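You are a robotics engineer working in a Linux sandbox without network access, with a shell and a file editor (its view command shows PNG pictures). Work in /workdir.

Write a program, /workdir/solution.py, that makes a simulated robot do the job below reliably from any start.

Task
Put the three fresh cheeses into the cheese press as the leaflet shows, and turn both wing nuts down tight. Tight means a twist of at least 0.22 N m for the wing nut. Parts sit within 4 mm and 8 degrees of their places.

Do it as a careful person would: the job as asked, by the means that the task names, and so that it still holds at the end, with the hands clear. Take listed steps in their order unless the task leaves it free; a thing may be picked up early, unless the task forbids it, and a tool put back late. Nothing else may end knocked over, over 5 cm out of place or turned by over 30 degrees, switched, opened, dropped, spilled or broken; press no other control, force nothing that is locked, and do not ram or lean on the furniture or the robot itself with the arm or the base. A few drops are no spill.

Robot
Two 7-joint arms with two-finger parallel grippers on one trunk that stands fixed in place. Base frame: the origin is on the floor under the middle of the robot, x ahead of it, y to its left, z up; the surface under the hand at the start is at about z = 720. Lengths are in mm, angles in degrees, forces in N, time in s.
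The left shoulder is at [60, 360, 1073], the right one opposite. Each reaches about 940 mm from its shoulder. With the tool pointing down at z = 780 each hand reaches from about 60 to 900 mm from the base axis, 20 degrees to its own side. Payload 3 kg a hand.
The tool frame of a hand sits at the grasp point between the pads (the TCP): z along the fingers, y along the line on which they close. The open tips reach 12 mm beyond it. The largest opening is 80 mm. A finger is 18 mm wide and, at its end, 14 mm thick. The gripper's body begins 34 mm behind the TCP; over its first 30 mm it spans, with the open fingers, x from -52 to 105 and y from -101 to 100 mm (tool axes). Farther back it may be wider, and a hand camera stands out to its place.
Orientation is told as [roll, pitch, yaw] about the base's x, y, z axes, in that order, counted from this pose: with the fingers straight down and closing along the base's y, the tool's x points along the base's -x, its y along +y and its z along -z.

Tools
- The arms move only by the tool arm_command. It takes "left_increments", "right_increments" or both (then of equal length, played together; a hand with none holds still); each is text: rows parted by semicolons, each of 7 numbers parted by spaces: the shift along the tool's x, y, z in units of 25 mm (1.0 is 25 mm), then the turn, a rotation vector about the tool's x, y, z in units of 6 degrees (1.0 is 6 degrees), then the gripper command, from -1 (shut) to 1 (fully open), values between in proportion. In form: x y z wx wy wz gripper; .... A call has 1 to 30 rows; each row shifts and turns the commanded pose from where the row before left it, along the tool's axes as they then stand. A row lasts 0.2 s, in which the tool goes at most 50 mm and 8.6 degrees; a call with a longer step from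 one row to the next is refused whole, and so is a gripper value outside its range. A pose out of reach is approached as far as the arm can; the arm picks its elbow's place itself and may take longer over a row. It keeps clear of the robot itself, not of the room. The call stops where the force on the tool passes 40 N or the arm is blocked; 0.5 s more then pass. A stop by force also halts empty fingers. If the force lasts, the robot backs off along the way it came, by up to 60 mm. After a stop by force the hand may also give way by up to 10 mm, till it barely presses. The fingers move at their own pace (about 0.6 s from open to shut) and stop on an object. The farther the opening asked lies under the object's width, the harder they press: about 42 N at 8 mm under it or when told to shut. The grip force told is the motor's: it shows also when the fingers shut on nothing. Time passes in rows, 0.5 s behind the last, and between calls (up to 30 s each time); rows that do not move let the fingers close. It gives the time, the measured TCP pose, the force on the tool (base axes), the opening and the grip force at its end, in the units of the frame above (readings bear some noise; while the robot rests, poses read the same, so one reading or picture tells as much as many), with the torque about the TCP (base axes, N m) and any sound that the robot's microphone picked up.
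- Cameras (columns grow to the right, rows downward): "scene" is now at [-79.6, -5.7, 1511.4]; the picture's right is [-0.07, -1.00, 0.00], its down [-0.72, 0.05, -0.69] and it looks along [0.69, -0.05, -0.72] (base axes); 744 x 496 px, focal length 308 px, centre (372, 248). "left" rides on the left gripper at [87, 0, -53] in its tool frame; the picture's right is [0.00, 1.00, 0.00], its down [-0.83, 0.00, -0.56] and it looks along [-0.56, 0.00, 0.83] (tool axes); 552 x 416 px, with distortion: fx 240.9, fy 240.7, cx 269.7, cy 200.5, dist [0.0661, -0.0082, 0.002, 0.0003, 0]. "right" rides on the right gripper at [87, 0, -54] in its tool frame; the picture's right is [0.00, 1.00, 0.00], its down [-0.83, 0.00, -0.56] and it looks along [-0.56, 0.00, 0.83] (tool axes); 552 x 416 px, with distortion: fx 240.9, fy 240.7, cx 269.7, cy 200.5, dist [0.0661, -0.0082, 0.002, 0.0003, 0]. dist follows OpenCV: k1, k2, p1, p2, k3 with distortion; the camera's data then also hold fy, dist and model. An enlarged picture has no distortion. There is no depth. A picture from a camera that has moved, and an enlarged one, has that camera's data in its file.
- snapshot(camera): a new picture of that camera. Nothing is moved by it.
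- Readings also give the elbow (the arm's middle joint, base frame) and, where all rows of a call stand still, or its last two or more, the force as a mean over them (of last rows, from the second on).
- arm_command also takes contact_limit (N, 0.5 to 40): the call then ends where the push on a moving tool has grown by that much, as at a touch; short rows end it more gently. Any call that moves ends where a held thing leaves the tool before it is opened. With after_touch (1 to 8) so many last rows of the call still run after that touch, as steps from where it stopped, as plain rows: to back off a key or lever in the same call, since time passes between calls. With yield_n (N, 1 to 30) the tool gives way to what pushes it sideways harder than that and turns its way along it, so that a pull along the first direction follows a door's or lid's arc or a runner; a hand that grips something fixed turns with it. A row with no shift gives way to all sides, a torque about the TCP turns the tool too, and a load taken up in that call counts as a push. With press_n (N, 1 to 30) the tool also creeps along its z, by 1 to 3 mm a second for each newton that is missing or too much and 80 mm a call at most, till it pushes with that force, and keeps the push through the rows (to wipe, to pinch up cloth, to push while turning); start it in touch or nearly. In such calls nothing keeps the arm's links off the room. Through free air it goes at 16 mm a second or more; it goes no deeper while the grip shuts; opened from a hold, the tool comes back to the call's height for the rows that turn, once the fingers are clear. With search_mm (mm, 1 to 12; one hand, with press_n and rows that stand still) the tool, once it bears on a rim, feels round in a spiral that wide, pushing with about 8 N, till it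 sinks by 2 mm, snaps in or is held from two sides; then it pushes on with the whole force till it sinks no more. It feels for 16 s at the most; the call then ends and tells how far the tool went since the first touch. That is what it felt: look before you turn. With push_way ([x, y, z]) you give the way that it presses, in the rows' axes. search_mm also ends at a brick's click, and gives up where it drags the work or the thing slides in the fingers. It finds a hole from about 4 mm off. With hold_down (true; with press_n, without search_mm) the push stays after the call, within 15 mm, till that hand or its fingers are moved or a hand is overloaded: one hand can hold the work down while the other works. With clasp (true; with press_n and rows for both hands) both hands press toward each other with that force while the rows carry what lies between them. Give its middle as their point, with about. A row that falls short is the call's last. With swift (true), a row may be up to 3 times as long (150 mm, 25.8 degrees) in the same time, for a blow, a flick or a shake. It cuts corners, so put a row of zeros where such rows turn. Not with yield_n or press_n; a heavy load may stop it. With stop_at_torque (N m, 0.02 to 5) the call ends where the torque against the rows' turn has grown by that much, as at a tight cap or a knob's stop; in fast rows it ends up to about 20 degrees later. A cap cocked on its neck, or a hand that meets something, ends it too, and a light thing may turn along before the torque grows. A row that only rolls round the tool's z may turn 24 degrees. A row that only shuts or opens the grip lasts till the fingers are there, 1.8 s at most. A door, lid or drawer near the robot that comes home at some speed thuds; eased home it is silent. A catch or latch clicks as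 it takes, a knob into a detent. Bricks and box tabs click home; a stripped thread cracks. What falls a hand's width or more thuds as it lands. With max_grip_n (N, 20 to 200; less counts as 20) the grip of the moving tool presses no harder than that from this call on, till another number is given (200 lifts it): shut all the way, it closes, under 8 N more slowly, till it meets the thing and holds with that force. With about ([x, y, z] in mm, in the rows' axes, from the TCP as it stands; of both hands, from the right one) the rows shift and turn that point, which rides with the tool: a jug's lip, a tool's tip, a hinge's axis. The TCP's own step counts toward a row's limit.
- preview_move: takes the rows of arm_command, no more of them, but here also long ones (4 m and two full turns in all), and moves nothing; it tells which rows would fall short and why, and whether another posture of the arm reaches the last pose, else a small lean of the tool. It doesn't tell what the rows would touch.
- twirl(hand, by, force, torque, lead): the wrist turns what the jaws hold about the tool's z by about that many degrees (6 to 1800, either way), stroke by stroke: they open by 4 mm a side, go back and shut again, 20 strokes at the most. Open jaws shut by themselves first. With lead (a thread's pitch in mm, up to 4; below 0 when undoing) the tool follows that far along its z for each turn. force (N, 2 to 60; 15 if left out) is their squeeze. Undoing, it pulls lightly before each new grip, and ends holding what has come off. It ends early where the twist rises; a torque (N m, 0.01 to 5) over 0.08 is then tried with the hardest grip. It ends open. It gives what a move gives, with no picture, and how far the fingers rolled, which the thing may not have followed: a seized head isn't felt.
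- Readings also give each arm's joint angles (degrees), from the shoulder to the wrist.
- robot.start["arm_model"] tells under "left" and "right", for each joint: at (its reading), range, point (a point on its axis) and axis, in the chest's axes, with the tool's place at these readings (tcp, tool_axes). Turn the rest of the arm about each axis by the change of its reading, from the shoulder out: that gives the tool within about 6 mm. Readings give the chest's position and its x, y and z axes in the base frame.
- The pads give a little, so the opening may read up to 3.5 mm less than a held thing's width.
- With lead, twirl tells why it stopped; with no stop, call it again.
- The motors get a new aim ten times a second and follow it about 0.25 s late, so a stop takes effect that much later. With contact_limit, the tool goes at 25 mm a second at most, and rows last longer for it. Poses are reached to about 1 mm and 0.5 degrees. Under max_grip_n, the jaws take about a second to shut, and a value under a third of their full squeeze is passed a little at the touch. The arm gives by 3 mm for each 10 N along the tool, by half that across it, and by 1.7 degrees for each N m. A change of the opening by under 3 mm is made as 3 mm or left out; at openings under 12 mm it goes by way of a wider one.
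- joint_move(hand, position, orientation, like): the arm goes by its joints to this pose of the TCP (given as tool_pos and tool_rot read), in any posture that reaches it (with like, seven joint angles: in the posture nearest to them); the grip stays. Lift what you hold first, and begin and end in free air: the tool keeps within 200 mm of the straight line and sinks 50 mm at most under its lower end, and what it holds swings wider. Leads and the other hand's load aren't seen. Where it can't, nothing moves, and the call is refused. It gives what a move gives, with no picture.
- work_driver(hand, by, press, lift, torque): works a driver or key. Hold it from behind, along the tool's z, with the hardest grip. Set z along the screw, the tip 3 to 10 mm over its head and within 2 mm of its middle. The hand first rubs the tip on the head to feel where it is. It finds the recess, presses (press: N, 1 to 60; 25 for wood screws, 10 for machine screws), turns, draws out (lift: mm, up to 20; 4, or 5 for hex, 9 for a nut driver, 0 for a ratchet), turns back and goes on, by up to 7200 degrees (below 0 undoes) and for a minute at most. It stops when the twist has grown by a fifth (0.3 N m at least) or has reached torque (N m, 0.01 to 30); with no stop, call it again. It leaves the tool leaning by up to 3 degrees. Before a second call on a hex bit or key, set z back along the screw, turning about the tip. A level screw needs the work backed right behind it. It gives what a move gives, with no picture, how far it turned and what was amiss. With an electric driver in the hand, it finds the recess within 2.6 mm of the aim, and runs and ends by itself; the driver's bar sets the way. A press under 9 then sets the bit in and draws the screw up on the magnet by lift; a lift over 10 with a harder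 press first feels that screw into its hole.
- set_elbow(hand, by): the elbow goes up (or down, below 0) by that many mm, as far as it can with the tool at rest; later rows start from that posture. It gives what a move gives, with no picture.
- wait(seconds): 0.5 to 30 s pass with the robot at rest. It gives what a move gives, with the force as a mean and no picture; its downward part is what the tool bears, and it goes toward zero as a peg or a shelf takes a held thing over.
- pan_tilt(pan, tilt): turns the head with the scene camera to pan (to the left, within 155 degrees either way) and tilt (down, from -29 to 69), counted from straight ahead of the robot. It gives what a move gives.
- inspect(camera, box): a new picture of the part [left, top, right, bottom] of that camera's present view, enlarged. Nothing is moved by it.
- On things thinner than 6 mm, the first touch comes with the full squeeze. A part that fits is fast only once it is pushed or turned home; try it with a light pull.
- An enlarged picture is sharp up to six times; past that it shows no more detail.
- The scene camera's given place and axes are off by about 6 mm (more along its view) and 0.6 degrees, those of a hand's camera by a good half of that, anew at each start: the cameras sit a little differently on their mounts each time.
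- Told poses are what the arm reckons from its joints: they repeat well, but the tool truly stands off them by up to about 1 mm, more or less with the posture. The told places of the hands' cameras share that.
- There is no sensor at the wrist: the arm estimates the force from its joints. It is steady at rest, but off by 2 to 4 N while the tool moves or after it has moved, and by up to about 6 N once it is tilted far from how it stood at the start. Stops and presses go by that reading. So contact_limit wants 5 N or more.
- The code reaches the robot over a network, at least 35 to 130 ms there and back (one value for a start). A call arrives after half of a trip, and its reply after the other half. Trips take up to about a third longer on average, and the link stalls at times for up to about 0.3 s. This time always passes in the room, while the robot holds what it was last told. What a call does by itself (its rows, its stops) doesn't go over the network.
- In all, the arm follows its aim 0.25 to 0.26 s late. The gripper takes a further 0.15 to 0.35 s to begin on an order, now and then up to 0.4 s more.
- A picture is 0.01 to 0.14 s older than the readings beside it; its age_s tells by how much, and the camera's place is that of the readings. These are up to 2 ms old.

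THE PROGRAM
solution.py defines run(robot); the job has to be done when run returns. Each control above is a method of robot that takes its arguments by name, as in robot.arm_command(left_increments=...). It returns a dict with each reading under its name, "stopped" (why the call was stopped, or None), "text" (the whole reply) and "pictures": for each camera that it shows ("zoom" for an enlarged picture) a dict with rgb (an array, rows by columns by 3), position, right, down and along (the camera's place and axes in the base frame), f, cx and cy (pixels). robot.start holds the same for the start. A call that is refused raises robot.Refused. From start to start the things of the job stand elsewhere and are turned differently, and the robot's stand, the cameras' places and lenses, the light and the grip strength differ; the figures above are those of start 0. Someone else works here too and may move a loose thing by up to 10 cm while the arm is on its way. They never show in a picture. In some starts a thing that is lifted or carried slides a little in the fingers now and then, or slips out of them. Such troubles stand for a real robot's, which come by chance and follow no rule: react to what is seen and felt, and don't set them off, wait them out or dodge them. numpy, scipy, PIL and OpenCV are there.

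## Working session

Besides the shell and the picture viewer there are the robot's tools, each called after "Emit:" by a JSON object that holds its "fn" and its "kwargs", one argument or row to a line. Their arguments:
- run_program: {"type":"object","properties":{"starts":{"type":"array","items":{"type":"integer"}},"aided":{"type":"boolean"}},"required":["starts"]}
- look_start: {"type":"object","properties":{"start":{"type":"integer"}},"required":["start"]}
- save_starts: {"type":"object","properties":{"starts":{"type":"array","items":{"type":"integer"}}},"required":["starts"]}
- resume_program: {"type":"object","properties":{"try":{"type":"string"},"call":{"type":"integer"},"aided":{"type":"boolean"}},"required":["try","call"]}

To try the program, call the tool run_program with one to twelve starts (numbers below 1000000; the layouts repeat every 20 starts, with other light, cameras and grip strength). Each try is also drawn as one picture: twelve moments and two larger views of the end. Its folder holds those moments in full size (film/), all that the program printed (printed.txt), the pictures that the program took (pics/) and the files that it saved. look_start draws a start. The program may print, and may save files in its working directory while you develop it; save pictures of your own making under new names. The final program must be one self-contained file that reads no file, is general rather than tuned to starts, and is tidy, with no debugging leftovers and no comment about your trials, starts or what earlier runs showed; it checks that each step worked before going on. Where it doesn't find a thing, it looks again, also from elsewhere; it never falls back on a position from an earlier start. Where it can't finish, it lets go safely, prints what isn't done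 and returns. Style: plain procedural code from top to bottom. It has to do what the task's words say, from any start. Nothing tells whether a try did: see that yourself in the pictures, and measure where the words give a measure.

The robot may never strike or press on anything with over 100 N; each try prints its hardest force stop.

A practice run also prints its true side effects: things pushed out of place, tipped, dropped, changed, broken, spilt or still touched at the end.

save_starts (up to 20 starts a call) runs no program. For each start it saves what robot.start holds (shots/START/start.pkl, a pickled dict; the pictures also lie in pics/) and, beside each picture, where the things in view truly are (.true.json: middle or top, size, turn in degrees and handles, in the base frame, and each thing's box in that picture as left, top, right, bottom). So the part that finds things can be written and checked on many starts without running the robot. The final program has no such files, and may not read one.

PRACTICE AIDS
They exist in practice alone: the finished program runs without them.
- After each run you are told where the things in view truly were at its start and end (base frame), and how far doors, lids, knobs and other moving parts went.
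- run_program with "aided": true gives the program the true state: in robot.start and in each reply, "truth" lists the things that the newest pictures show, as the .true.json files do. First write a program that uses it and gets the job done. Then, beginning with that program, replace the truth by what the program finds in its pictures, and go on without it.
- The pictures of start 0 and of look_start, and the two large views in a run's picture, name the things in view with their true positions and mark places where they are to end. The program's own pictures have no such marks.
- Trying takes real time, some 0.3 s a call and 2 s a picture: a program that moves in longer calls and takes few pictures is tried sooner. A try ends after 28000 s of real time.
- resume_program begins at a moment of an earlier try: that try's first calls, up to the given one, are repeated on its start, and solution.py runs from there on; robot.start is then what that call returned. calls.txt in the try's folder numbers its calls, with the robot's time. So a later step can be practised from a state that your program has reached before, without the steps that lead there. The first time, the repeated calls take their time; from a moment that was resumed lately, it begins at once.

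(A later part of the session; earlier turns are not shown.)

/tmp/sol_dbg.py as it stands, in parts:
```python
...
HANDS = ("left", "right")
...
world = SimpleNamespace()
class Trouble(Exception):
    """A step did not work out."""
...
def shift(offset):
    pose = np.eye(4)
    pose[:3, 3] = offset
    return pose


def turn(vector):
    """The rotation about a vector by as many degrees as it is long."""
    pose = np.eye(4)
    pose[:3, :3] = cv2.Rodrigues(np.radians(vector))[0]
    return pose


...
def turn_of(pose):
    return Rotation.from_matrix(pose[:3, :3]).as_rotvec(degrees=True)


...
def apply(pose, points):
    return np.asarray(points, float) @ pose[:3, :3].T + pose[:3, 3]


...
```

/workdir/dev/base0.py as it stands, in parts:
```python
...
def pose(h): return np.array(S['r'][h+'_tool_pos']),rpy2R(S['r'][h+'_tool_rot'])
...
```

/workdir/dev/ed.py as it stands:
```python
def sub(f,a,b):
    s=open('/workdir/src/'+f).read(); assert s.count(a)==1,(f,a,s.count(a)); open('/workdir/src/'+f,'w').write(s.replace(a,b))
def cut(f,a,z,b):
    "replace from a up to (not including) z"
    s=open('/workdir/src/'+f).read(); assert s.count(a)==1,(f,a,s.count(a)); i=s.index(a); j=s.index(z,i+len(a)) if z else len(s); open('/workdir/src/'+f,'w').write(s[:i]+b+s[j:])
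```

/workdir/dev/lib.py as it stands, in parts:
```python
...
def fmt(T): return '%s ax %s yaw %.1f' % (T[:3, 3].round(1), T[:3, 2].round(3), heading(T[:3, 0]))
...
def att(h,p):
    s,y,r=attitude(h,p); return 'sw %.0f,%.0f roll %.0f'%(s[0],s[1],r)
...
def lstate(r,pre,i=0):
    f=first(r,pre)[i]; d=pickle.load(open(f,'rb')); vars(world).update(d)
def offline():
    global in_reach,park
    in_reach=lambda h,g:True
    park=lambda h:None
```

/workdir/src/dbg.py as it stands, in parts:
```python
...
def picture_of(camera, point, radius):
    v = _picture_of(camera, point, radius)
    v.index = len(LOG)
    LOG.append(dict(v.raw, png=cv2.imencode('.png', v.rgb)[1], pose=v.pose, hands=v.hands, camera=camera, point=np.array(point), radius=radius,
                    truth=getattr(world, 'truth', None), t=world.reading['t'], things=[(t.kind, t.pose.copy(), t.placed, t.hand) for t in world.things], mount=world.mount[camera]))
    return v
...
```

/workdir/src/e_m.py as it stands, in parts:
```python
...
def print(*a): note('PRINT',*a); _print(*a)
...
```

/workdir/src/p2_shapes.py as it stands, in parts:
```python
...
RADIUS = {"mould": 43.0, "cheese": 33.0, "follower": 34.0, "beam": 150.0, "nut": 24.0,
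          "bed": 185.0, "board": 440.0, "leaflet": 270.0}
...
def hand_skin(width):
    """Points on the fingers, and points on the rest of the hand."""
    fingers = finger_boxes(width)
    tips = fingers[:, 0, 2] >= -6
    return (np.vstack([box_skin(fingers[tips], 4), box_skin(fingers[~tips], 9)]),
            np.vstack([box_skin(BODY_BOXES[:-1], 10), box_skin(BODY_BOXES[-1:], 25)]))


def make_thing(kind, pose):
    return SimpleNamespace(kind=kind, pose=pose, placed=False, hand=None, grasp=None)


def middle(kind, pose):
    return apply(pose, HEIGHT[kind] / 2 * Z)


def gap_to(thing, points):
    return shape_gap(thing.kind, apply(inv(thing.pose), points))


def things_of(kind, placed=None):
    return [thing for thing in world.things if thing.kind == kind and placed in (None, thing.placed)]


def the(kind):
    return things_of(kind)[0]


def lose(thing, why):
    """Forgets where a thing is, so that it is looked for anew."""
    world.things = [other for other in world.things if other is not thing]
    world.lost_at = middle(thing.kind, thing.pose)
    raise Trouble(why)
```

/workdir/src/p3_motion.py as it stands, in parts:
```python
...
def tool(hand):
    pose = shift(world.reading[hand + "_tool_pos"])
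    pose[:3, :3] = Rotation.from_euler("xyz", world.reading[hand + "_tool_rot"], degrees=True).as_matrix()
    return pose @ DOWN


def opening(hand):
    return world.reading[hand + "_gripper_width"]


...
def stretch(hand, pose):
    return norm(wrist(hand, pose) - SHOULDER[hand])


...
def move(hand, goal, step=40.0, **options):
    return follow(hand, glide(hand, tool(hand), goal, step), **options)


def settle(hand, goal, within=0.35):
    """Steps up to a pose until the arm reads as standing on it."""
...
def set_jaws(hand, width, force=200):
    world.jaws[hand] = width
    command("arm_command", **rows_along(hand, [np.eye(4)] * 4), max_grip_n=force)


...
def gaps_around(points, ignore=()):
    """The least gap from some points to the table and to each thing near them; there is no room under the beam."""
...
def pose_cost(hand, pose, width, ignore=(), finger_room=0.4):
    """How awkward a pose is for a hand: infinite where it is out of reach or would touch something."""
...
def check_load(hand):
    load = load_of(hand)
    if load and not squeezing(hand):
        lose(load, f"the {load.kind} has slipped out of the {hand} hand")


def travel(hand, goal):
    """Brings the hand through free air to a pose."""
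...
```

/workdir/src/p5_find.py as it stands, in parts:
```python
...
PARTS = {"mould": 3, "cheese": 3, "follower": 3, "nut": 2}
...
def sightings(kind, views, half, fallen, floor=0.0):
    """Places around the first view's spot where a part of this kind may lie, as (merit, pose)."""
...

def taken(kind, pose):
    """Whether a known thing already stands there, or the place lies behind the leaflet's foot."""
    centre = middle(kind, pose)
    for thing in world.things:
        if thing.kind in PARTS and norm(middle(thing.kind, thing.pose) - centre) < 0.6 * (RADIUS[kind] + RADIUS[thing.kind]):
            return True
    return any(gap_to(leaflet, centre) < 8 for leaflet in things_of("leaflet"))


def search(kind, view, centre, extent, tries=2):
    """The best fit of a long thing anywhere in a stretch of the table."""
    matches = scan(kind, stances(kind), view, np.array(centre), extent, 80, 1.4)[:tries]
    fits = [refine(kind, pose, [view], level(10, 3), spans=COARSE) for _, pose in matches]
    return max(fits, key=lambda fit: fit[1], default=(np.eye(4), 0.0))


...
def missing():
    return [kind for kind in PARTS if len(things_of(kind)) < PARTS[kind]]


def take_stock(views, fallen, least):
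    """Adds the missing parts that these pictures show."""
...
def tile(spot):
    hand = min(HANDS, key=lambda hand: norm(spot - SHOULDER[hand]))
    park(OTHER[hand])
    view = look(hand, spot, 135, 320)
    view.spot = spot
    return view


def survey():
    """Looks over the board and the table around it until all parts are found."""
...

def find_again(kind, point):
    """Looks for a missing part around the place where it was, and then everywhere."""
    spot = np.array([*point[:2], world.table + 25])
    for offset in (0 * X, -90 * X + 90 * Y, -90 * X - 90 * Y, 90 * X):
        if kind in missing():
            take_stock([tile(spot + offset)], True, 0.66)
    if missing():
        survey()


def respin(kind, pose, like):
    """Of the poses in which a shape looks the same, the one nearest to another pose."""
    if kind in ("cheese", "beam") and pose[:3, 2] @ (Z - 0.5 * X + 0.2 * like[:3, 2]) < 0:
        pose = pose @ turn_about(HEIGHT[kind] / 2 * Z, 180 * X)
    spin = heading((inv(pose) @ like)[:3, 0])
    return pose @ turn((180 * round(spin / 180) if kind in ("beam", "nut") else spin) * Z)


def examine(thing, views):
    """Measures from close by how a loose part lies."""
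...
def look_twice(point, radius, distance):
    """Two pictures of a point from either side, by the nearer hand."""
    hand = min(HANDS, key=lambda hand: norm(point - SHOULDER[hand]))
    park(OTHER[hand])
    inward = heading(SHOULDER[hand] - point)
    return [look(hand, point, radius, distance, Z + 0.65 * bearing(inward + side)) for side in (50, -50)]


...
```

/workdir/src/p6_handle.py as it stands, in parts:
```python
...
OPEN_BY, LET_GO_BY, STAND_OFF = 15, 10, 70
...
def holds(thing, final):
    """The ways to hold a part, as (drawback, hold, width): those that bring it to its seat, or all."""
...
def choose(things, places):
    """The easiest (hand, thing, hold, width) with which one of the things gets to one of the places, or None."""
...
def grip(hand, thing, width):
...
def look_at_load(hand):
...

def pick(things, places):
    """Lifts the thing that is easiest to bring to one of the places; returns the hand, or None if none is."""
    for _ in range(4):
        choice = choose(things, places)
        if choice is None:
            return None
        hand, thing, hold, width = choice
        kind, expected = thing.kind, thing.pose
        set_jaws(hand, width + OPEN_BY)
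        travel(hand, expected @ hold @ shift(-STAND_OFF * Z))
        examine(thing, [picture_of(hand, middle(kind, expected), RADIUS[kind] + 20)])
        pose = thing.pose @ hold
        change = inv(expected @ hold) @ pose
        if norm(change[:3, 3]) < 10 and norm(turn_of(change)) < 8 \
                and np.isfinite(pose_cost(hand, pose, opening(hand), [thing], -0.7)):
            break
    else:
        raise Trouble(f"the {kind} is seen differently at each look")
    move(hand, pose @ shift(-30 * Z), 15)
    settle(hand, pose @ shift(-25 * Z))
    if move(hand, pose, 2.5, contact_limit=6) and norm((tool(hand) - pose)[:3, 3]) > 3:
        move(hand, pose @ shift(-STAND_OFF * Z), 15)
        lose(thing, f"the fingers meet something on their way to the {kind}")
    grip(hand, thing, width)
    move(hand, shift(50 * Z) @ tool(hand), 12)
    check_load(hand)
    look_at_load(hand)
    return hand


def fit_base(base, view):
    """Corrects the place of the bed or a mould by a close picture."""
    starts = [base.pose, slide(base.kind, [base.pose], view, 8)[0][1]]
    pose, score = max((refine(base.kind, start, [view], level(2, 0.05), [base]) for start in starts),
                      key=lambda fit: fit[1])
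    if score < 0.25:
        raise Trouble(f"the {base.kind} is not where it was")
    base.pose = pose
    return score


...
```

```bash
cd /workdir && for s in 55 43 44; do grep -n "choose.*beam\|put_in_beam" runs/032_start$s/notes.txt | cut -c1-200; done; cd dev; cat > u6.py <<'E'
exec(open('/workdir/dev/lib.py').read())
offline()
for s in (55,43,44,46):
    try: lstate('032*start%d'%s,'put_in_beam')
    except Exception as e: print(s,e); continue
    b=the('beam'); print(s,'beam in bed',fmt(inv(the('bed').pose)@b.pose))
    for d,hold,w in holds(b,True):
        for h in HANDS:
            for spin in (0,180):
                p=b.pose@turn(spin*Z)@hold
                f,body=(apply(p,k) for k in hand_skin(47))
                print(h,spin,att(h,p),'stretch %.0f'%stretch(h,p),gaps_around(f,[b]).min().round(1),gaps_around(body).round(1))
E
python3 u6.py
```

```text
136: 539.0 SAVE put_in_beam_391 call 391
138: 539.0 choose ['beam'] none
139: 544.0 choose ['beam slanted'] right beam at [656.   6. 742.] hold [ -2. -47.  14.] 16 w 34 sw -0,-16 roll 16 cpu 75
148: 586.9 choose ['beam'] left beam at [569.  85. 720.] hold [ 0. 47. 14.] 180 w 32 sw 0,0 roll -21 cpu 76
123: 512.2 SAVE put_in_beam_369 call 369
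125: 512.2 choose ['beam'] none
126: 512.2 choose ['beam slanted'] left beam at [632.  43. 742.] hold [-2. 47. 14.] 16 w 34 sw 0,-16 roll -19 cpu 57
132: 541.0 choose ['beam'] left beam at [543.   3. 720.] hold [ 0. 47. 14.] 180 w 32 sw -0,-0 roll -12 cpu 57
167: 733.7 SAVE put_in_beam_500 call 500
169: 733.7 choose ['beam'] none
170: 733.7 choose ['beam slanted'] none
175: 761.3 SAVE put_in_beam_516 call 516
177: 761.3 choose ['beam'] none
178: 761.3 choose ['beam slanted'] none
183: 784.2 SAVE put_in_beam_532 call 532
185: 784.2 choose ['beam'] none
186: 784.2 choose ['beam slanted'] none
191: 807.2 SAVE put_in_beam_548 call 548
193: 807.2 choose ['beam'] none
194: 807.2 choose ['beam slanted'] none
199: 830.2 SAVE put_in_beam_564 call 564
201: 830.2 choose ['beam'] none
202: 830.2 choose ['beam slanted'] none
207: 853.0 SAVE put_in_beam_580 call 580
209: 853.0 choose ['beam'] none
210: 853.0 choose ['beam slanted'] none
55 beam in bed [-121.9    0.9   12. ] ax [-0. -0.  1.] yaw -0.4
left 0 sw 0,0 roll -18 stretch 593 14.5 [ 70.5  28.5  30.5 172.7  -1.   -0.5  -0.5   9.9  11.4   5.9]
left 180 sw 0,0 roll 169 stretch 639 14.5 [ 70.5  28.5  30.5 158.    0.4  -2.1  -0.5   9.5  10.7   5.5]
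right 0 sw 0,0 roll -170 stretch 646 14.5 [ 70.5  28.5  30.5 172.7  -1.   -0.5  -0.5   9.9  11.4   5.9]
right 180 sw 0,0 roll 16 stretch 598 14.5 [ 70.5  28.5  30.5 158.    0.4  -2.1  -0.5   9.5  10.7   5.5]
43 beam in bed [-120.1   -0.5   12. ] ax [-0. -0.  1.] yaw 0.4
left 0 sw -0,0 roll -19 stretch 555 14.5 [70.5 28.5 30.5  5.5  1.1 10.5  9.5 -0.5 -1.8]
left 180 sw -0,0 roll 168 stretch 600 14.5 [70.5 28.5 30.5  5.2 -0.5 -2.6 10.3 -0.5  9.2]
right 0 sw -0,0 roll -173 stretch 649 14.5 [70.5 28.5 30.5  5.5  1.1 10.5  9.5 -0.5 -1.8]
right 180 sw -0,0 roll 13 stretch 596 14.5 [70.5 28.5 30.5  5.2 -0.5 -2.6 10.3 -0.5  9.2]
44 beam in bed [-99.2  -0.7  12. ] ax [ 0. -0.  1.] yaw -8.4
left 0 sw 0,0 roll -13 stretch 675 0.5 [70.5 28.5 30.5 -1.3 -9.5  1.8 -0.8 -1.   0.7]
left 180 sw 0,0 roll 173 stretch 728 10.7 [ 70.5  28.5  30.5 134.4  -9.5  18.3  19.   -0.3  15.   -0.9]
right 0 sw 0,0 roll -162 stretch 635 0.5 [70.5 28.5 30.5 -1.3 -9.5  1.8 -0.8 -1.   0.7]
right 180 sw 0,0 roll 25 stretch 598 10.7 [ 70.5  28.5  30.5 134.4  -9.5  18.3  19.   -0.3  15.   -0.9]
46 beam in bed [-123.1   -0.2   12. ] ax [-0. -0.  1.] yaw 0.1
left 0 sw 0,0 roll -21 stretch 570 14.5 [70.5 28.5 30.5  0.9  5.9  9.9 -0.4 -0.3  9.9]
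left 180 sw 0,0 roll 166 stretch 612 14.5 [70.5 28.5 30.5  5.7  0.5 -0.4 11.2 -0.5  9.7]
right 0 sw 0,0 roll -173 stretch 666 14.5 [70.5 28.5 30.5  0.9  5.9  9.9 -0.4 -0.3  9.9]
right 180 sw 0,0 roll 13 stretch 613 14.5 [70.5 28.5 30.5  5.7  0.5 -0.4 11.2 -0.5  9.7]
```

```bash
cd /workdir && grep -h -A1 "SLIP" runs/03[012]*/notes.txt | grep SLIP | cut -c1-220; echo; grep -h "PRINT" runs/03[012]*/notes.txt | cut -c8-120 | sort | uniq -c | sort -rn | head -40
```

```text
 302.1   SLIP left mould rows 19 from [795. 161. 831.] at [795.  85. 936.] to [796. -73. 823.] F 0.0  1.0]] head pan, tilt: [-6.4, 43.6] heard: thud stopped in row 9 (left hand): the held thing left the tool; the command
 443.9   SLIP right cheese rows 16 from [ 712. -369.  820.] at [ 740. -225.  865.] to [783.   4. 865.] F 0.0 
 568.5   SLIP right follower rows 6 from [634.  37. 761.] at [634.  37. 810.] to [634.  37. 811.] F 0.1 
 834.3   SLIP left nut rows 27 from [550.   3. 784.] at [554.  -8. 785.] to [557. -18. 746.] F 0.1 
1170.3   SLIP right nut rows 6 from [ 605. -274.  744.] at [ 605. -275.  786.] to [ 605. -274.  794.] F 31.8 
 806.8   SLIP right nut rows 30 from [ 726. -368.  798.] at [583. -43. 845.] to [563.   5. 753.] F 0.0 
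 921.8   SLIP right nut rows 6 from [562.  22. 739.] at [561.  22. 788.] to [562.  22. 789.] F 29.3 

     24 PRINT put the beam on: no beam can be brought to its place
      6 PRINT start the left nut: a nut cannot be stood on its foot
      6 PRINT put the middle mould in: no mould can be brought to its place
      5 PRINT start the left nut: no nut can be brought to its place
      4 PRINT start the right nut: the fingers have missed the nut
      4 PRINT start the right nut: no nut can be brought to its place
      4 PRINT Not done: put the beam on, start the right nut, start the left nut, tighten the nuts
      3 PRINT put the right mould in: a mould is not where it was
      2 PRINT start the right nut: the nut has slipped out of the right hand
      2 PRINT Not done: start the left nut, tighten the nuts
      1 PRINT start the right nut: the right hand does not get to its place
      1 PRINT start the right nut: the nut has slipped out of the left hand
      1 PRINT start the right nut: a nut is not where it was
      1 PRINT start the right nut: a nut cannot be stood on its foot
      1 PRINT start the left nut: the nut has slipped out of the right hand
      1 PRINT start the left nut: the nut has slipped out of the left hand
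      1 PRINT put the right mould in: the fingers have missed the mould
      1 PRINT put the right follower in: the follower has slipped out of the right hand
      1 PRINT put the middle mould in: the mould has slipped out of the left hand
      1 PRINT put the middle follower in: the follower has slipped out of the left hand
      1 PRINT put the left follower in: the follower does not go down to its seat
      1 PRINT put the left cheese in: the cheese has slipped out of the right hand
      1 PRINT put the left cheese in: a cheese is not where it was
      1 PRINT The press is filled and both nuts are tight.
      1 PRINT Not done: start the right nut, start the left nut, tighten the nuts
      1 PRINT Not done: put the middle mould in, put the right cheese in, put the left cheese in, put the middle cheese i
```

```bash
cd /workdir && grep -v "^ *[0-9.]* real" runs/030_start21/notes.txt | cut -c1-150 | sed -n '1,40p;165,260p'
```

```text
  39.3 find_press ERR [ -0.2  -0.4 -56. ] tilt 0.0/0 beam ERR [-0.3 -0.2 -0. ] tilt 0.0/0 beyond -2
  73.4 survey missing []
  73.4 SAVE draw_bed_near__63 call 63
  73.4 SAVE put_in_mould_-78.0_63 call 63
  98.0 choose ['mould'] left mould at [750. 480. 730.] hold [ 0.  0. 52.] 12 w 60 sw -7,-10 roll -1 cpu 25
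 103.5 examine mould #23 0.86 d [-0.7  0.7  0.9] [0.1 0.  0. ] ERR [-0.3 -0.1  0.9] tilt 0.0/0
 111.9 grip 59.7 26.4
 113.7 fit_load #24 0.86 d [-0.5 -0.6 -0. ] [-0.1  0.1  0. ] ERR [-1.2 -0.1  0.9] tilt 0.1/0
 120.1 fit_load #25 0.89 d [-0.1 -0.  -0.4] [-0.  0.  0.] ERR [-1.3 -0.4  0.8] tilt 0.4/0
 120.1 fit_base bed 0.73 d [-0.5  0.4 -0. ] [-0. -0.  0.] ERR [ -0.7   0.1 -56. ] tilt 0.0/0
 123.7 fit_load #26 0.89 d [0.1 0.3 0.1] [-0. -0.  0.] ERR [-0.5 -0.2  0.3] tilt 0.2/0
 123.7 fit_base bed 0.74 d [ 0.2  0.1 -0. ] [-0.  0.  0.] ERR [ -0.5   0.2 -56. ] tilt 0.0/0
 127.2 line_up sw -9,-8 roll 24
 129.4 fit_load #27 0.87 d [ 0.2 -0.4  0. ] [-0. -0.  0.] ERR [-0.5  0.3  0.7] tilt 0.1/0
 134.0 sits_right True ERR [-0.6  1.3  0. ] tilt 0.0/0
 134.0 SAVE put_in_mould_78.0_93 call 93
 134.0 choose ['mould'] left mould at [611. 475. 726.] hold [ 0.  0. 52.] 12 w 60 sw 6,-2 roll -1 cpu 27
 141.0 examine mould #29 0.90 d [-0.6  0.3  0.2] [-0.1 -0.  -0. ] ERR [-0.7  0.3  0.5] tilt 11.9/12
 152.3 grip 59.3 25.9
 154.1 fit_load #30 0.81 d [-0.4 -0.4  0.2] [-0.   0.3 -0. ] ERR [-0.7 -0.3  0.7] tilt 11.8/12
 160.1 fit_load #31 0.83 d [-1.7  0.4 -0.1] [-0.1  0.  -0. ] ERR [-2.4  1.   0.3] tilt 0.5/0
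 160.1 fit_base bed 0.69 d [-2.5  0.8 -0. ] [-0.  0. -0.] ERR [ -3.   1. -56.] tilt 0.0/0
 163.6 line_up sw 8,-9 roll -77
 165.6 fit_load #32 0.82 d [-0.5 -0.1 -0.1] [-0.1  0.2 -0. ] ERR [-2.   0.4  0.8] tilt 0.5/0
 170.1 sits_right True ERR [-1.8  0.9 -0. ] tilt 0.0/0
 170.1 SAVE put_in_mould_0.0_120 call 120
 170.1 choose ['mould'] left mould at [647. 305. 730.] hold [ 0.  0. 52.] 180 w 60 sw -0,0 roll 5 cpu 29
 177.0 examine mould #34 0.86 d [1.2 0.2 0.4] [-0.  -0.1  0. ] ERR [-0.6 -0.5  0.8] tilt 0.1/0
 187.8 grip 59.3 25.8
 189.6 fit_load #35 0.86 d [-0.  -0.5 -0.4] [ 0.3 -0.3  0. ] ERR [-1.  -0.4  0.2] tilt 0.0/0
 193.8 fit_load #36 0.85 d [0.1 0.3 0.3] [0. 0. 0.] ERR [-0.4  0.   1. ] tilt 0.2/0
 193.8 fit_base bed 0.72 d [ 2.7 -0.8 -0. ] [-0. -0.  0.] ERR [ -0.3   0.1 -56. ] tilt 0.0/0
 197.2 fit_load #37 0.86 d [-0.2 -0.1  0. ] [-0.  0.  0.] ERR [-0.4  0.2  0.2] tilt 0.3/0
 197.2 fit_base bed 0.73 d [-0.2 -0.2 -0. ] [-0. -0.  0.] ERR [ -0.5  -0.1 -56. ] tilt 0.0/0
 200.8 line_up sw -0,0 roll 18
 202.8 fit_load #38 0.84 d [-0.   0.4  0.1] [-0.  -0.1  0. ] ERR [-1.4  0.2  1. ] tilt 0.1/0
 207.2 sits_right True ERR [-1.5 -0.1 -0. ] tilt 0.0/0
 207.2 SAVE put_in_cheese_-78.0_152 call 152
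 207.2 choose ['cheese'] left cheese at [ 633. -125.  734.] hold [ 0.  0. 37.] 12 w 51 sw -14,-7 roll 9 cpu 33
 215.1 examine cheese #40 0.76 d [-3.1  2.6 -1.2] [2.4 3.9 0.1] ERR [-1.   0.1  0.7] tilt 0.1/0
 771.0 stroke right 180 False h 3.2 [773.9, -38.9, 879.4] F [-0.2, -2.3, 2.5] w 16.0
 780.6 stroke right 180 False h 2.5 [774.1, -38.7, 878.3] F [1.0, -0.1, 2.2] w 16.4
 790.0 stroke right 180 False h 1.9 [773.8, -39.2, 878.7] F [0.1, -2.9, 3.5] w 16.0
 799.5 stroke right 180 False h 1.3 [773.7, -38.7, 876.9] F [-1.1, -3.5, 0.0] w 16.0
 803.0 SAVE start_nut_128.0_568 call 568
 814.4 examine nut #113 0.80 d [-0.5 -3.1  0.2] [25.3 -7.1 -0.5] ERR [-1.2 -0.9  0.2] tilt 89.8/90
 814.4 choose ['nut tips'] none
 814.4 choose ['nut tips', 'nut ends'] right nut at [ 784. -308.  739.] hold [ 1.  6. 19.] 90 w 40 sw 9,-2 roll -61 cpu 62
 821.6 examine nut #115 0.75 d [ 0.1 -0.  -0. ] [-0.1  0.   0.6] ERR [-1.1 -0.8  0.2] tilt 89.7/90
 830.6 grip 40.6 26.0
 832.4 fit_load #116 0.77 d [-1.3  1.3 -0.1] [-5.4  1.5 -4.3] ERR [-0.6 -0.4 -0.1] tilt 89.9/89
 839.3 fit_load #117 0.78 d [-0.9 -0.1 -0.3] [ 0.5 -0.1 -0.8] ERR [-1.  -0.4  0.1] tilt 89.7/89
 842.6 line_up sw 3,-3 roll 71
 855.8 examine nut #118 0.84 d [-1.5 -3.6 -0.6] [14.5 -9.4  0.6] ERR [-0.2 -0.9 -0.1] tilt 90.4/90
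 867.6 choose ['nut tips'] left nut at [563. -10. 729.] hold [-2.  5. 14.] 67 w 40 sw -12,-20 roll 50 cpu 69
 874.1 examine nut #120 0.80 d [ 0.   0.7 -0. ] [ 0.1 -0.1 -0.6] ERR [-0.1 -0.1 -0.2] tilt 90.4/90
 885.2 grip 39.8 25.9
 887.0 fit_load #121 0.82 d [ 1.3 -0.3  0.3] [-1.   0.3  3.2] ERR [-1.1  0.3  1.3] tilt 90.5/90
 893.1 fit_load #122 0.81 d [-2.   0.6 -0.6] [-1.  -1.1  0.1] ERR [-2.   1.3  0.2] tilt 22.5/23
 896.5 fit_load #123 0.80 d [ 0.7  0.3 -0.5] [ 0.1 -0.1 -0.2] ERR [-2.5  1.6 -0.7] tilt 24.0/25
 899.9 line_up sw 17,-41 roll -93
 915.6 examine nut #124 0.72 d [-1.  -1.6 -2. ] [ 16.6 -19.8  87.4] ERR [-0.6  0.2  1.7] tilt 1.1/0
 915.6 choose ['nut'] left nut at [559.  16. 722.] hold [ 0.  0. 15.] 180 w 17 sw -1,-1 roll -37 cpu 71
 921.1 examine nut #126 0.73 d [-0.8  0.7 -0. ] [0.2 0.1 0.8] ERR [-1.4  0.8  1.7] tilt 0.9/0
 931.6 grip 16.0 26.3
 933.5 fit_load #127 0.75 d [-1.3  0.4 -0.9] [0.1 0.  0.2] ERR [-1.9  0.3  0.6] tilt 0.8/1
 934.8   STOP arm_command stopped in row 3 (left hand): the held thing left the tool; the commanded pose is now the measured one
 934.8 PRINT start the left nut: the nut has slipped out of the left hand
 934.8 SAVE recover__655 call 655
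 959.6 find_bed_again d [1.3 2.5 0. ] [ 0.  -0.  -0.3] ERR [  0.8  -1.  -54.9] tilt 0.0/0 beyond -1
 970.7 find_again nut missing []
 970.7 SAVE start_nut_128.0_678 call 678
 978.7 examine nut #134 0.66 d [-1.1 -0.9  2.3] [-3.6 -1.7 -1.5] ERR [-1.4  0.6  2.5] tilt 1.7/0
 978.7 choose ['nut'] left nut at [558.  17. 723.] hold [ 0.  0. 15.] 180 w 17 sw -1,-1 roll -37 cpu 74
 983.4 examine nut #136 0.67 d [-0.1  1.2 -0. ] [0.2 0.2 0.3] ERR [-1.4  1.7  2.5] tilt 1.4/0
 994.1 grip 16.0 26.1
 996.0 fit_load #137 0.71 d [-1.4 -0.1 -1.5] [ 0.5 -0.3 -0.1] ERR [-1.8  0.3  0.9] tilt 1.4/0
1004.5 fit_load #138 0.74 d [-1.5  2.2 -0.7] [ 0.2 -0.4 -0.1] ERR [0.1 2.5 0.4] tilt 1.2/2
1004.5 fit_rods 0.60 d [-1.6  2.3  0. ] [ 0. -0.  0.]
1008.1 fit_load #139 0.76 d [-0.   0.2  0. ] [-0.  -0.1 -0. ] ERR [-0.   2.5  0.2] tilt 1.1/2
1008.1 fit_rods 0.68 d [0.  0.2 0. ] [ 0. -0.  0.]
1008.1 line_up sw -0,0 roll 141
1010.8   STOP arm_command stopped in row 9 (left hand): the force on the tool changed by as much as was asked; the commanded pose now li
1018.6   STOP arm_command stopped in row 1 (left hand): it sank and bears again, or is held from two sides; the commanded pose is now th
1023.0   STOP arm_command stopped in row 2 (left hand): the force on the tool changed by as much as was asked; the commanded pose now li
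1023.0 catch_thread True h 5.5
1023.0 fit_load #140 0.76 d [0.7 1.  1. ] [-0.1  0.6  0.3] ERR [-2.1  1.4  0.5] tilt 0.3/0
1032.5 stroke left 179 False h 5.8 [785.7, 221.0, 881.7] F [4.4, -5.6, 3.9] w 16.0
1042.5 stroke left 180 False h 5.2 [785.0, 221.2, 881.6] F [3.3, -3.0, 2.8] w 16.4
1053.0 stroke left 180 False h 4.6 [785.0, 221.5, 880.4] F [3.6, -4.3, 1.8] w 16.4
1063.4 stroke left 180 False h 4.0 [784.5, 221.7, 879.6] F [1.4, -3.1, 4.1] w 16.4
1073.0 stroke left 180 False h 3.3 [784.6, 221.4, 879.8] F [3.5, -2.9, 0.2] w 16.0
1083.0 stroke left 180 False h 2.7 [784.2, 221.9, 878.9] F [-2.3, -4.9, 4.1] w 16.0
1093.9 stroke left 180 False h 2.1 [784.0, 222.3, 878.2] F [-0.7, -5.9, 0.9] w 16.4
1103.5 stroke left 180 False h 1.5 [784.0, 222.5, 877.8] F [-0.4, -1.9, 4.3] w 16.0
1107.3 SAVE tighten__756 call 756
1120.2 see_on_rod 0.77 d [-1.7 -1.   0. ] [ 0.   0.  -0.8] h 1.3 ERR [-1.1 -1.4  0.4] tilt 0.0/0
1131.2 stroke right 90 False h 1.0 [771.2, -34.2, 877.1] F [-1.0, 0.7, 2.7] w 16.4
1144.5 stroke right 90 False h 0.7 [770.9, -34.2, 877.3] F [-1.2, -0.4, 2.9] w 16.4
1158.1 see_on_rod 0.78 d [ 0.2  0.1 -0.7] [-0.   0.  -0.7] h 0.7 ERR [-0.   0.4 -0.2] tilt 0.0/0
1169.1 stroke left 90 False h 0.4 [783.6, 221.8, 876.2] F [-0.3, -2.3, -0.8] w 16.0
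1182.6 stroke left 90 False h 0.1 [784.8, 222.1, 876.3] F [1.0, -3.9, 0.1] w 16.0
1196.0 see_on_rod 0.80 d [-0.5  0.1  0.1] [ 0.  -0.   0.1] h 0.8 ERR [-0.6 -1.3  0.9] tilt 0.0/0
1207.3 stroke right 90 False h 0.5 [770.8, -34.4, 877.6] F [-1.2, 0.8, 2.4] w 16.0
1220.8 stroke right 90 False h 0.2 [770.7, -34.1, 876.4] F [0.9, 0.3, 2.8] w 16.0
1234.4 see_on_rod 0.79 d [ 0.2 -0.5 -0. ] [-0.  -0.  -0.3] h 0.1 ERR [ 0.2 -0.   0.1] tilt 0.0/0
1247.1 stroke left 90 False h -0.3 [784.3, 221.2, 875.5] F [-4.5, -3.4, -1.3] w 16.0
1260.1 stroke left 90 False h -0.6 [784.4, 222.4, 874.9] F [0.7, -1.3, 0.7] w 16.4
1273.8 see_on_rod 0.78 d [-0.2 -0.  -0.5] [-0.  -0.  -0.3] h -0.3 ERR [-0.8 -1.3 -0.2] tilt 0.0/0
1285.1 stroke right 90 False h -0.6 [771.0, -34.2, 875.7] F [3.2, 1.3, 2.2] w 16.0
1298.6 stroke right 90 False h -0.9 [770.6, -34.1, 875.5] F [-0.2, 0.3, 1.1] w 16.0
1311.9 see_on_rod 0.76 d [ 0.4 -0.1 -0. ] [-0.  -0.  -0.4] h -0.6 ERR [ 0.7 -0.1 -0.5] tilt 0.0/0
1324.1 stroke left 90 False h -0.9 [784.2, 222.0, 875.9] F [-0.7, -0.5, -1.8] w 16.0
1340.5 stroke left 90 False h -1.2 [784.3, 222.3, 874.7] F [-1.3, -0.7, -2.1] w 16.4
1354.5 see_on_rod 0.73 d [-0.3 -0.   0. ] [ 0.  -0.   0.1] h -0.9 ERR [-0.2 -0.4  0.2] tilt 0.0/0
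1365.6 stroke right 90 False h -1.2 [770.5, -34.3, 874.9] F [0.0, -2.0, 0.4] w 16.0
1378.8 stroke right 90 False h -1.5 [769.1, -33.5, 874.2] F [-0.8, 2.5, 2.8] w 16.4
1392.1 see_on_rod 0.77 d [ 0.2 -0.3 -0.3] [-0.  -0.  -0.1] h -1.5 ERR [ 0.9 -0.4 -0.5] tilt 0.1/0
1403.6   STOP arm_command stopped in row 21 (left hand): the torque grew by the amount asked; the commanded pose is now the measured one
1403.6 stroke left 61 True h -1.7 [784.6, 221.6, 875.1] F [-1.8, -2.0, -0.3] w 17.2
1416.9 see_on_rod 0.73 d [-1.  -0.3  0.2] [-0.  -0.   0.4] h -1.3 ERR [-0.2 -0.6  0.7] tilt 0.0/0
1428.5   STOP arm_command stopped in row 15 (right hand): the torque grew by the amount asked; the commanded pose is now the measured on
1428.5 stroke right 43 True h -1.5 [768.9, -34.4, 874.5] F [-0.1, -1.0, 1.3] w 16.4
1442.0 see_on_rod 0.73 d [-1.  -1.   0.5] [-0.   0.  -0.1] h -1.2 ERR [-1.1 -0.4 -0.1] tilt 0.1/0
1448.7   STOP arm_command stopped in row 6 (left hand): the torque grew by the amount asked; the commanded pose is now the measured one
1448.7 stroke left 13 True h -1.2 [784.2, 221.6, 875.4] F [-1.4, -1.0, -0.6] w 17.2
1462.1 see_on_rod 0.72 d [-0.7 -0.1 -0.2] [ 0.  -0.  -7.6] h -1.7 ERR [-0.9 -0.8  0.4] tilt 0.0/0
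1471.7   STOP arm_command stopped in row 11 (right hand): the torque grew by the amount asked; the commanded pose is now the measured on
1471.7 stroke right 30 True h -1.8 [768.1, -34.8, 873.7] F [-0.7, 0.5, 2.1] w 16.8
1485.7 see_on_rod 0.75 d [-0.5  0.1 -0. ] [-0.   0.   0.1] h -1.2 ERR [-0.6 -0.3 -0.1] tilt 0.1/0
1492.5   STOP arm_command stopped in row 6 (left hand): the torque grew by the amount asked; the commanded pose is now the measured one
1492.5 stroke left 12 True h -1.2 [783.8, 221.5, 874.8] F [0.0, -0.6, -2.7] w 17.2
1506.6 see_on_rod 0.73 d [-0.8 -0.2  0. ] [ 0.   0.  -0.1] h -1.7 ERR [ 0.3 -1.   0.3] tilt 0.0/0
1513.3   STOP arm_command stopped in row 6 (right hand): the torque grew by the amount asked; the commanded pose is now the measured one
1513.3 stroke right 14 True h -1.7 [767.8, -34.8, 874.6] F [1.5, 0.2, 3.3] w 16.8
1521.4 PRINT The press is filled and both nuts are tight.
```

```bash
cd /workdir && grep -B6 -A8 "missed the mould" runs/03[12]*/notes.txt | cut -c1-190 | sed 's/runs.//; s/.notes.txt//' | head -40; grep -B3 "cheese is not where\|mould is not where" runs/03[012]*/notes.txt | cut -c1-190 | sed 's/runs.//; s/.notes.txt//' | head -30
```

```text
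032_start42-  72.9 SAVE draw_bed_near__63 call 63
032_start42-  72.9 real 172
032_start42-  72.9 SAVE put_in_mould_-78.0_63 call 63
032_start42-  72.9 real 172
032_start42-  72.9 choose ['mould'] right mould at [669. 163. 730.] hold [ 0.  0. 52.] 12 w 60 sw 9,-7 roll -32 cpu 35
032_start42- 108.3 examine mould #23 0.84 d [ 0.1 -0.5 -0.2] [0.2 0.3 0. ] ERR [-0.1  0.3  0.2] tilt 0.1/0
032_start42: 123.2 PRINT put the right mould in: the fingers have missed the mould
032_start42- 123.2 SAVE recover__77 call 77
032_start42- 123.2 real 222
032_start42- 148.0 find_bed_again d [-0.  0. -0.] [-0.  0. -0.] ERR [ -0.7  -0.3 -56. ] tilt 0.0/0 beyond -18
032_start42- 148.0 SAVE put_in_mould_-78.0_93 call 93
032_start42- 148.0 real 248
032_start42- 148.0 choose ['mould'] right mould at [669. 162. 730.] hold [ 0.  0. 52.] 12 w 60 sw 10,-7 roll -32 cpu 38
032_start42- 156.0 PRINT put the right mould in: a mould is not where it was
032_start42- 156.0 SAVE recover__97 call 97
032_start42- 148.0 SAVE put_in_mould_-78.0_93 call 93
032_start42- 148.0 real 248
032_start42- 148.0 choose ['mould'] right mould at [669. 162. 730.] hold [ 0.  0. 52.] 12 w 60 sw 10,-7 roll -32 cpu 38
032_start42: 156.0 PRINT put the right mould in: a mould is not where it was
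--
032_start43- 261.7 SAVE put_in_cheese_78.0_181 call 181
032_start43- 261.7 real 413
032_start43- 269.7 choose ['cheese'] left cheese at [ 591. -173.  730.] hold [ 0.  0. 37.] 12 w 51 sw 5,-14 roll 66 cpu 46
032_start43: 276.6 PRINT put the left cheese in: a cheese is not where it was
--
032_start44- 140.9 SAVE put_in_mould_-78.0_85 call 85
032_start44- 140.9 real 247
032_start44- 140.9 choose ['mould'] right mould at [701. 137. 731.] hold [ 0.  0. 52.] 12 w 60 sw 0,-12 roll 97 cpu 38
032_start44: 152.1 PRINT put the right mould in: a mould is not where it was
--
032_start55- 117.8 choose ['mould'] left mould at [672. 329. 730.] hold [ 0.  0. 52.] 25 w 60 sw -16,-19 roll 8 cpu 46
032_start55- 123.6 examine mould #24 0.40 d [18.5 10.6 -0.4] [19.2 15.9  2.7] ERR [-33.2   6.8  -3.5] tilt 24.8/0
032_start55- 123.6 choose ['mould'] left mould at [690. 340. 729.] hold [ 0.  0. 52.] 25 w 60 sw -1,1 roll -4 cpu 49
032_start55: 129.4 PRINT put the right mould in: a mould is not where it was
```

```bash
cd /workdir/dev && python3 - <<'E'
from ed import *
# --- two looks before closing in
cut('p6_handle.py','def pick(things, places):','def fit_base(','''def close_in(hand, thing, hold):
    """Brings the open fingers to just short of a part, looking twice on the way; returns whether it lies as expected."""
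    for back, step in ((STAND_OFF, None), (26, 15)):
        expected = thing.pose @ hold
        goal = expected @ shift(-back * Z)
        if step:
            move(hand, goal, step, contact_limit=6)
        else:
            travel(hand, goal)
        try:
            examine(thing, [picture_of(hand, middle(thing.kind, thing.pose), RADIUS[thing.kind] + 20)])
        except Trouble:
            move(hand, expected @ shift(-STAND_OFF * Z), 15)
            raise
        change = inv(expected) @ thing.pose @ hold
        room = np.isfinite(pose_cost(hand, thing.pose @ hold, opening(hand), [thing], -0.7))
        if norm(change[:3, 3]) > 10 or norm(turn_of(change)) > 8 or not room:
            move(hand, expected @ shift(-STAND_OFF * Z), 15)
            return False
    return True


def pick(things, places):
    """Lifts the thing that is easiest to bring to one of the places; returns the hand, or None if none is."""
    for _ in range(4):
        choice = choose(things, places)
        if choice is None:
            return None
        hand, thing, hold, width = choice
        set_jaws(hand, width + OPEN_BY)
        if close_in(hand, thing, hold):
            break
    else:
        raise Trouble(f"the {thing.kind} is seen differently at each look")
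    pose = thing.pose @ hold
    settle(hand, pose @ shift(-25 * Z))
    if move(hand, pose, 2.5, contact_limit=6) and norm((tool(hand) - pose)[:3, 3]) > 3:
        move(hand, pose @ shift(-STAND_OFF * Z), 15)
        lose(thing, f"the fingers meet something on their way to the {thing.kind}")
    grip(hand, thing, width)
    move(hand, shift(50 * Z) @ tool(hand), 12)
    check_load(hand)
    look_at_load(hand)
    return hand


''')
# --- parts dropped on the press
cut('p5_find.py','def taken(kind, pose):','def search(','''def taken(kind, pose):
    """Whether a known part already stands there, or the place lies behind the leaflet's foot."""
    centre = middle(kind, pose)
    rivals = [thing for thing in world.things if thing.kind == kind or thing.kind in PARTS and not thing.placed]
    return (any(norm(middle(rival.kind, rival.pose) - centre) < 0.6 * (RADIUS[kind] + RADIUS[rival.kind]) for rival in rivals)
            or any(gap_to(thing, centre) < 8 for thing in things_of("leaflet")))


''')
cut('p5_find.py','def find_again(kind, point):','def respin(','''def find_on_press(kind, point):
    """Looks from two sides for a part that may have dropped onto the press, at any height."""
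    spot = np.array([*point[:2], world.table + 80])
    views = look_twice(spot, 115, 280)
    found = []
    for view, floor in product((0, 1), range(35, 156, 20)):
        views[view].spot = spot
        found += sightings(kind, views[view:] + views[:view], 75, True, floor)
    merit, pose = max(found, key=lambda sighting: sighting[0], default=(0, None))
    if merit > 0.8:
        world.things.append(make_thing(kind, respin(kind, pose, pose)))


def find_again(kind, point):
    """Looks for a missing part around the place where it was, then on the press, and then everywhere."""
    spot, bed = np.array([*point[:2], world.table + 25]), the("bed").pose
    over_bed = apply(inv(bed), spot)
    nearest = apply(bed, np.clip(over_bed[1], -100, 100) * Y)
    if (np.abs(over_bed[:2]) < (60, 160)).all():
        find_on_press(kind, nearest)
    for offset in (0 * X, -90 * X + 90 * Y, -90 * X - 90 * Y, 90 * X):
        if kind in missing():
            take_stock([tile(spot + offset)], True, 0.66)
    if kind in missing():
        survey()
    for y in (-80, 80):
        if kind in missing():
            find_on_press(kind, apply(bed, y * Y))


''')
E
```

```text
(no output)
```

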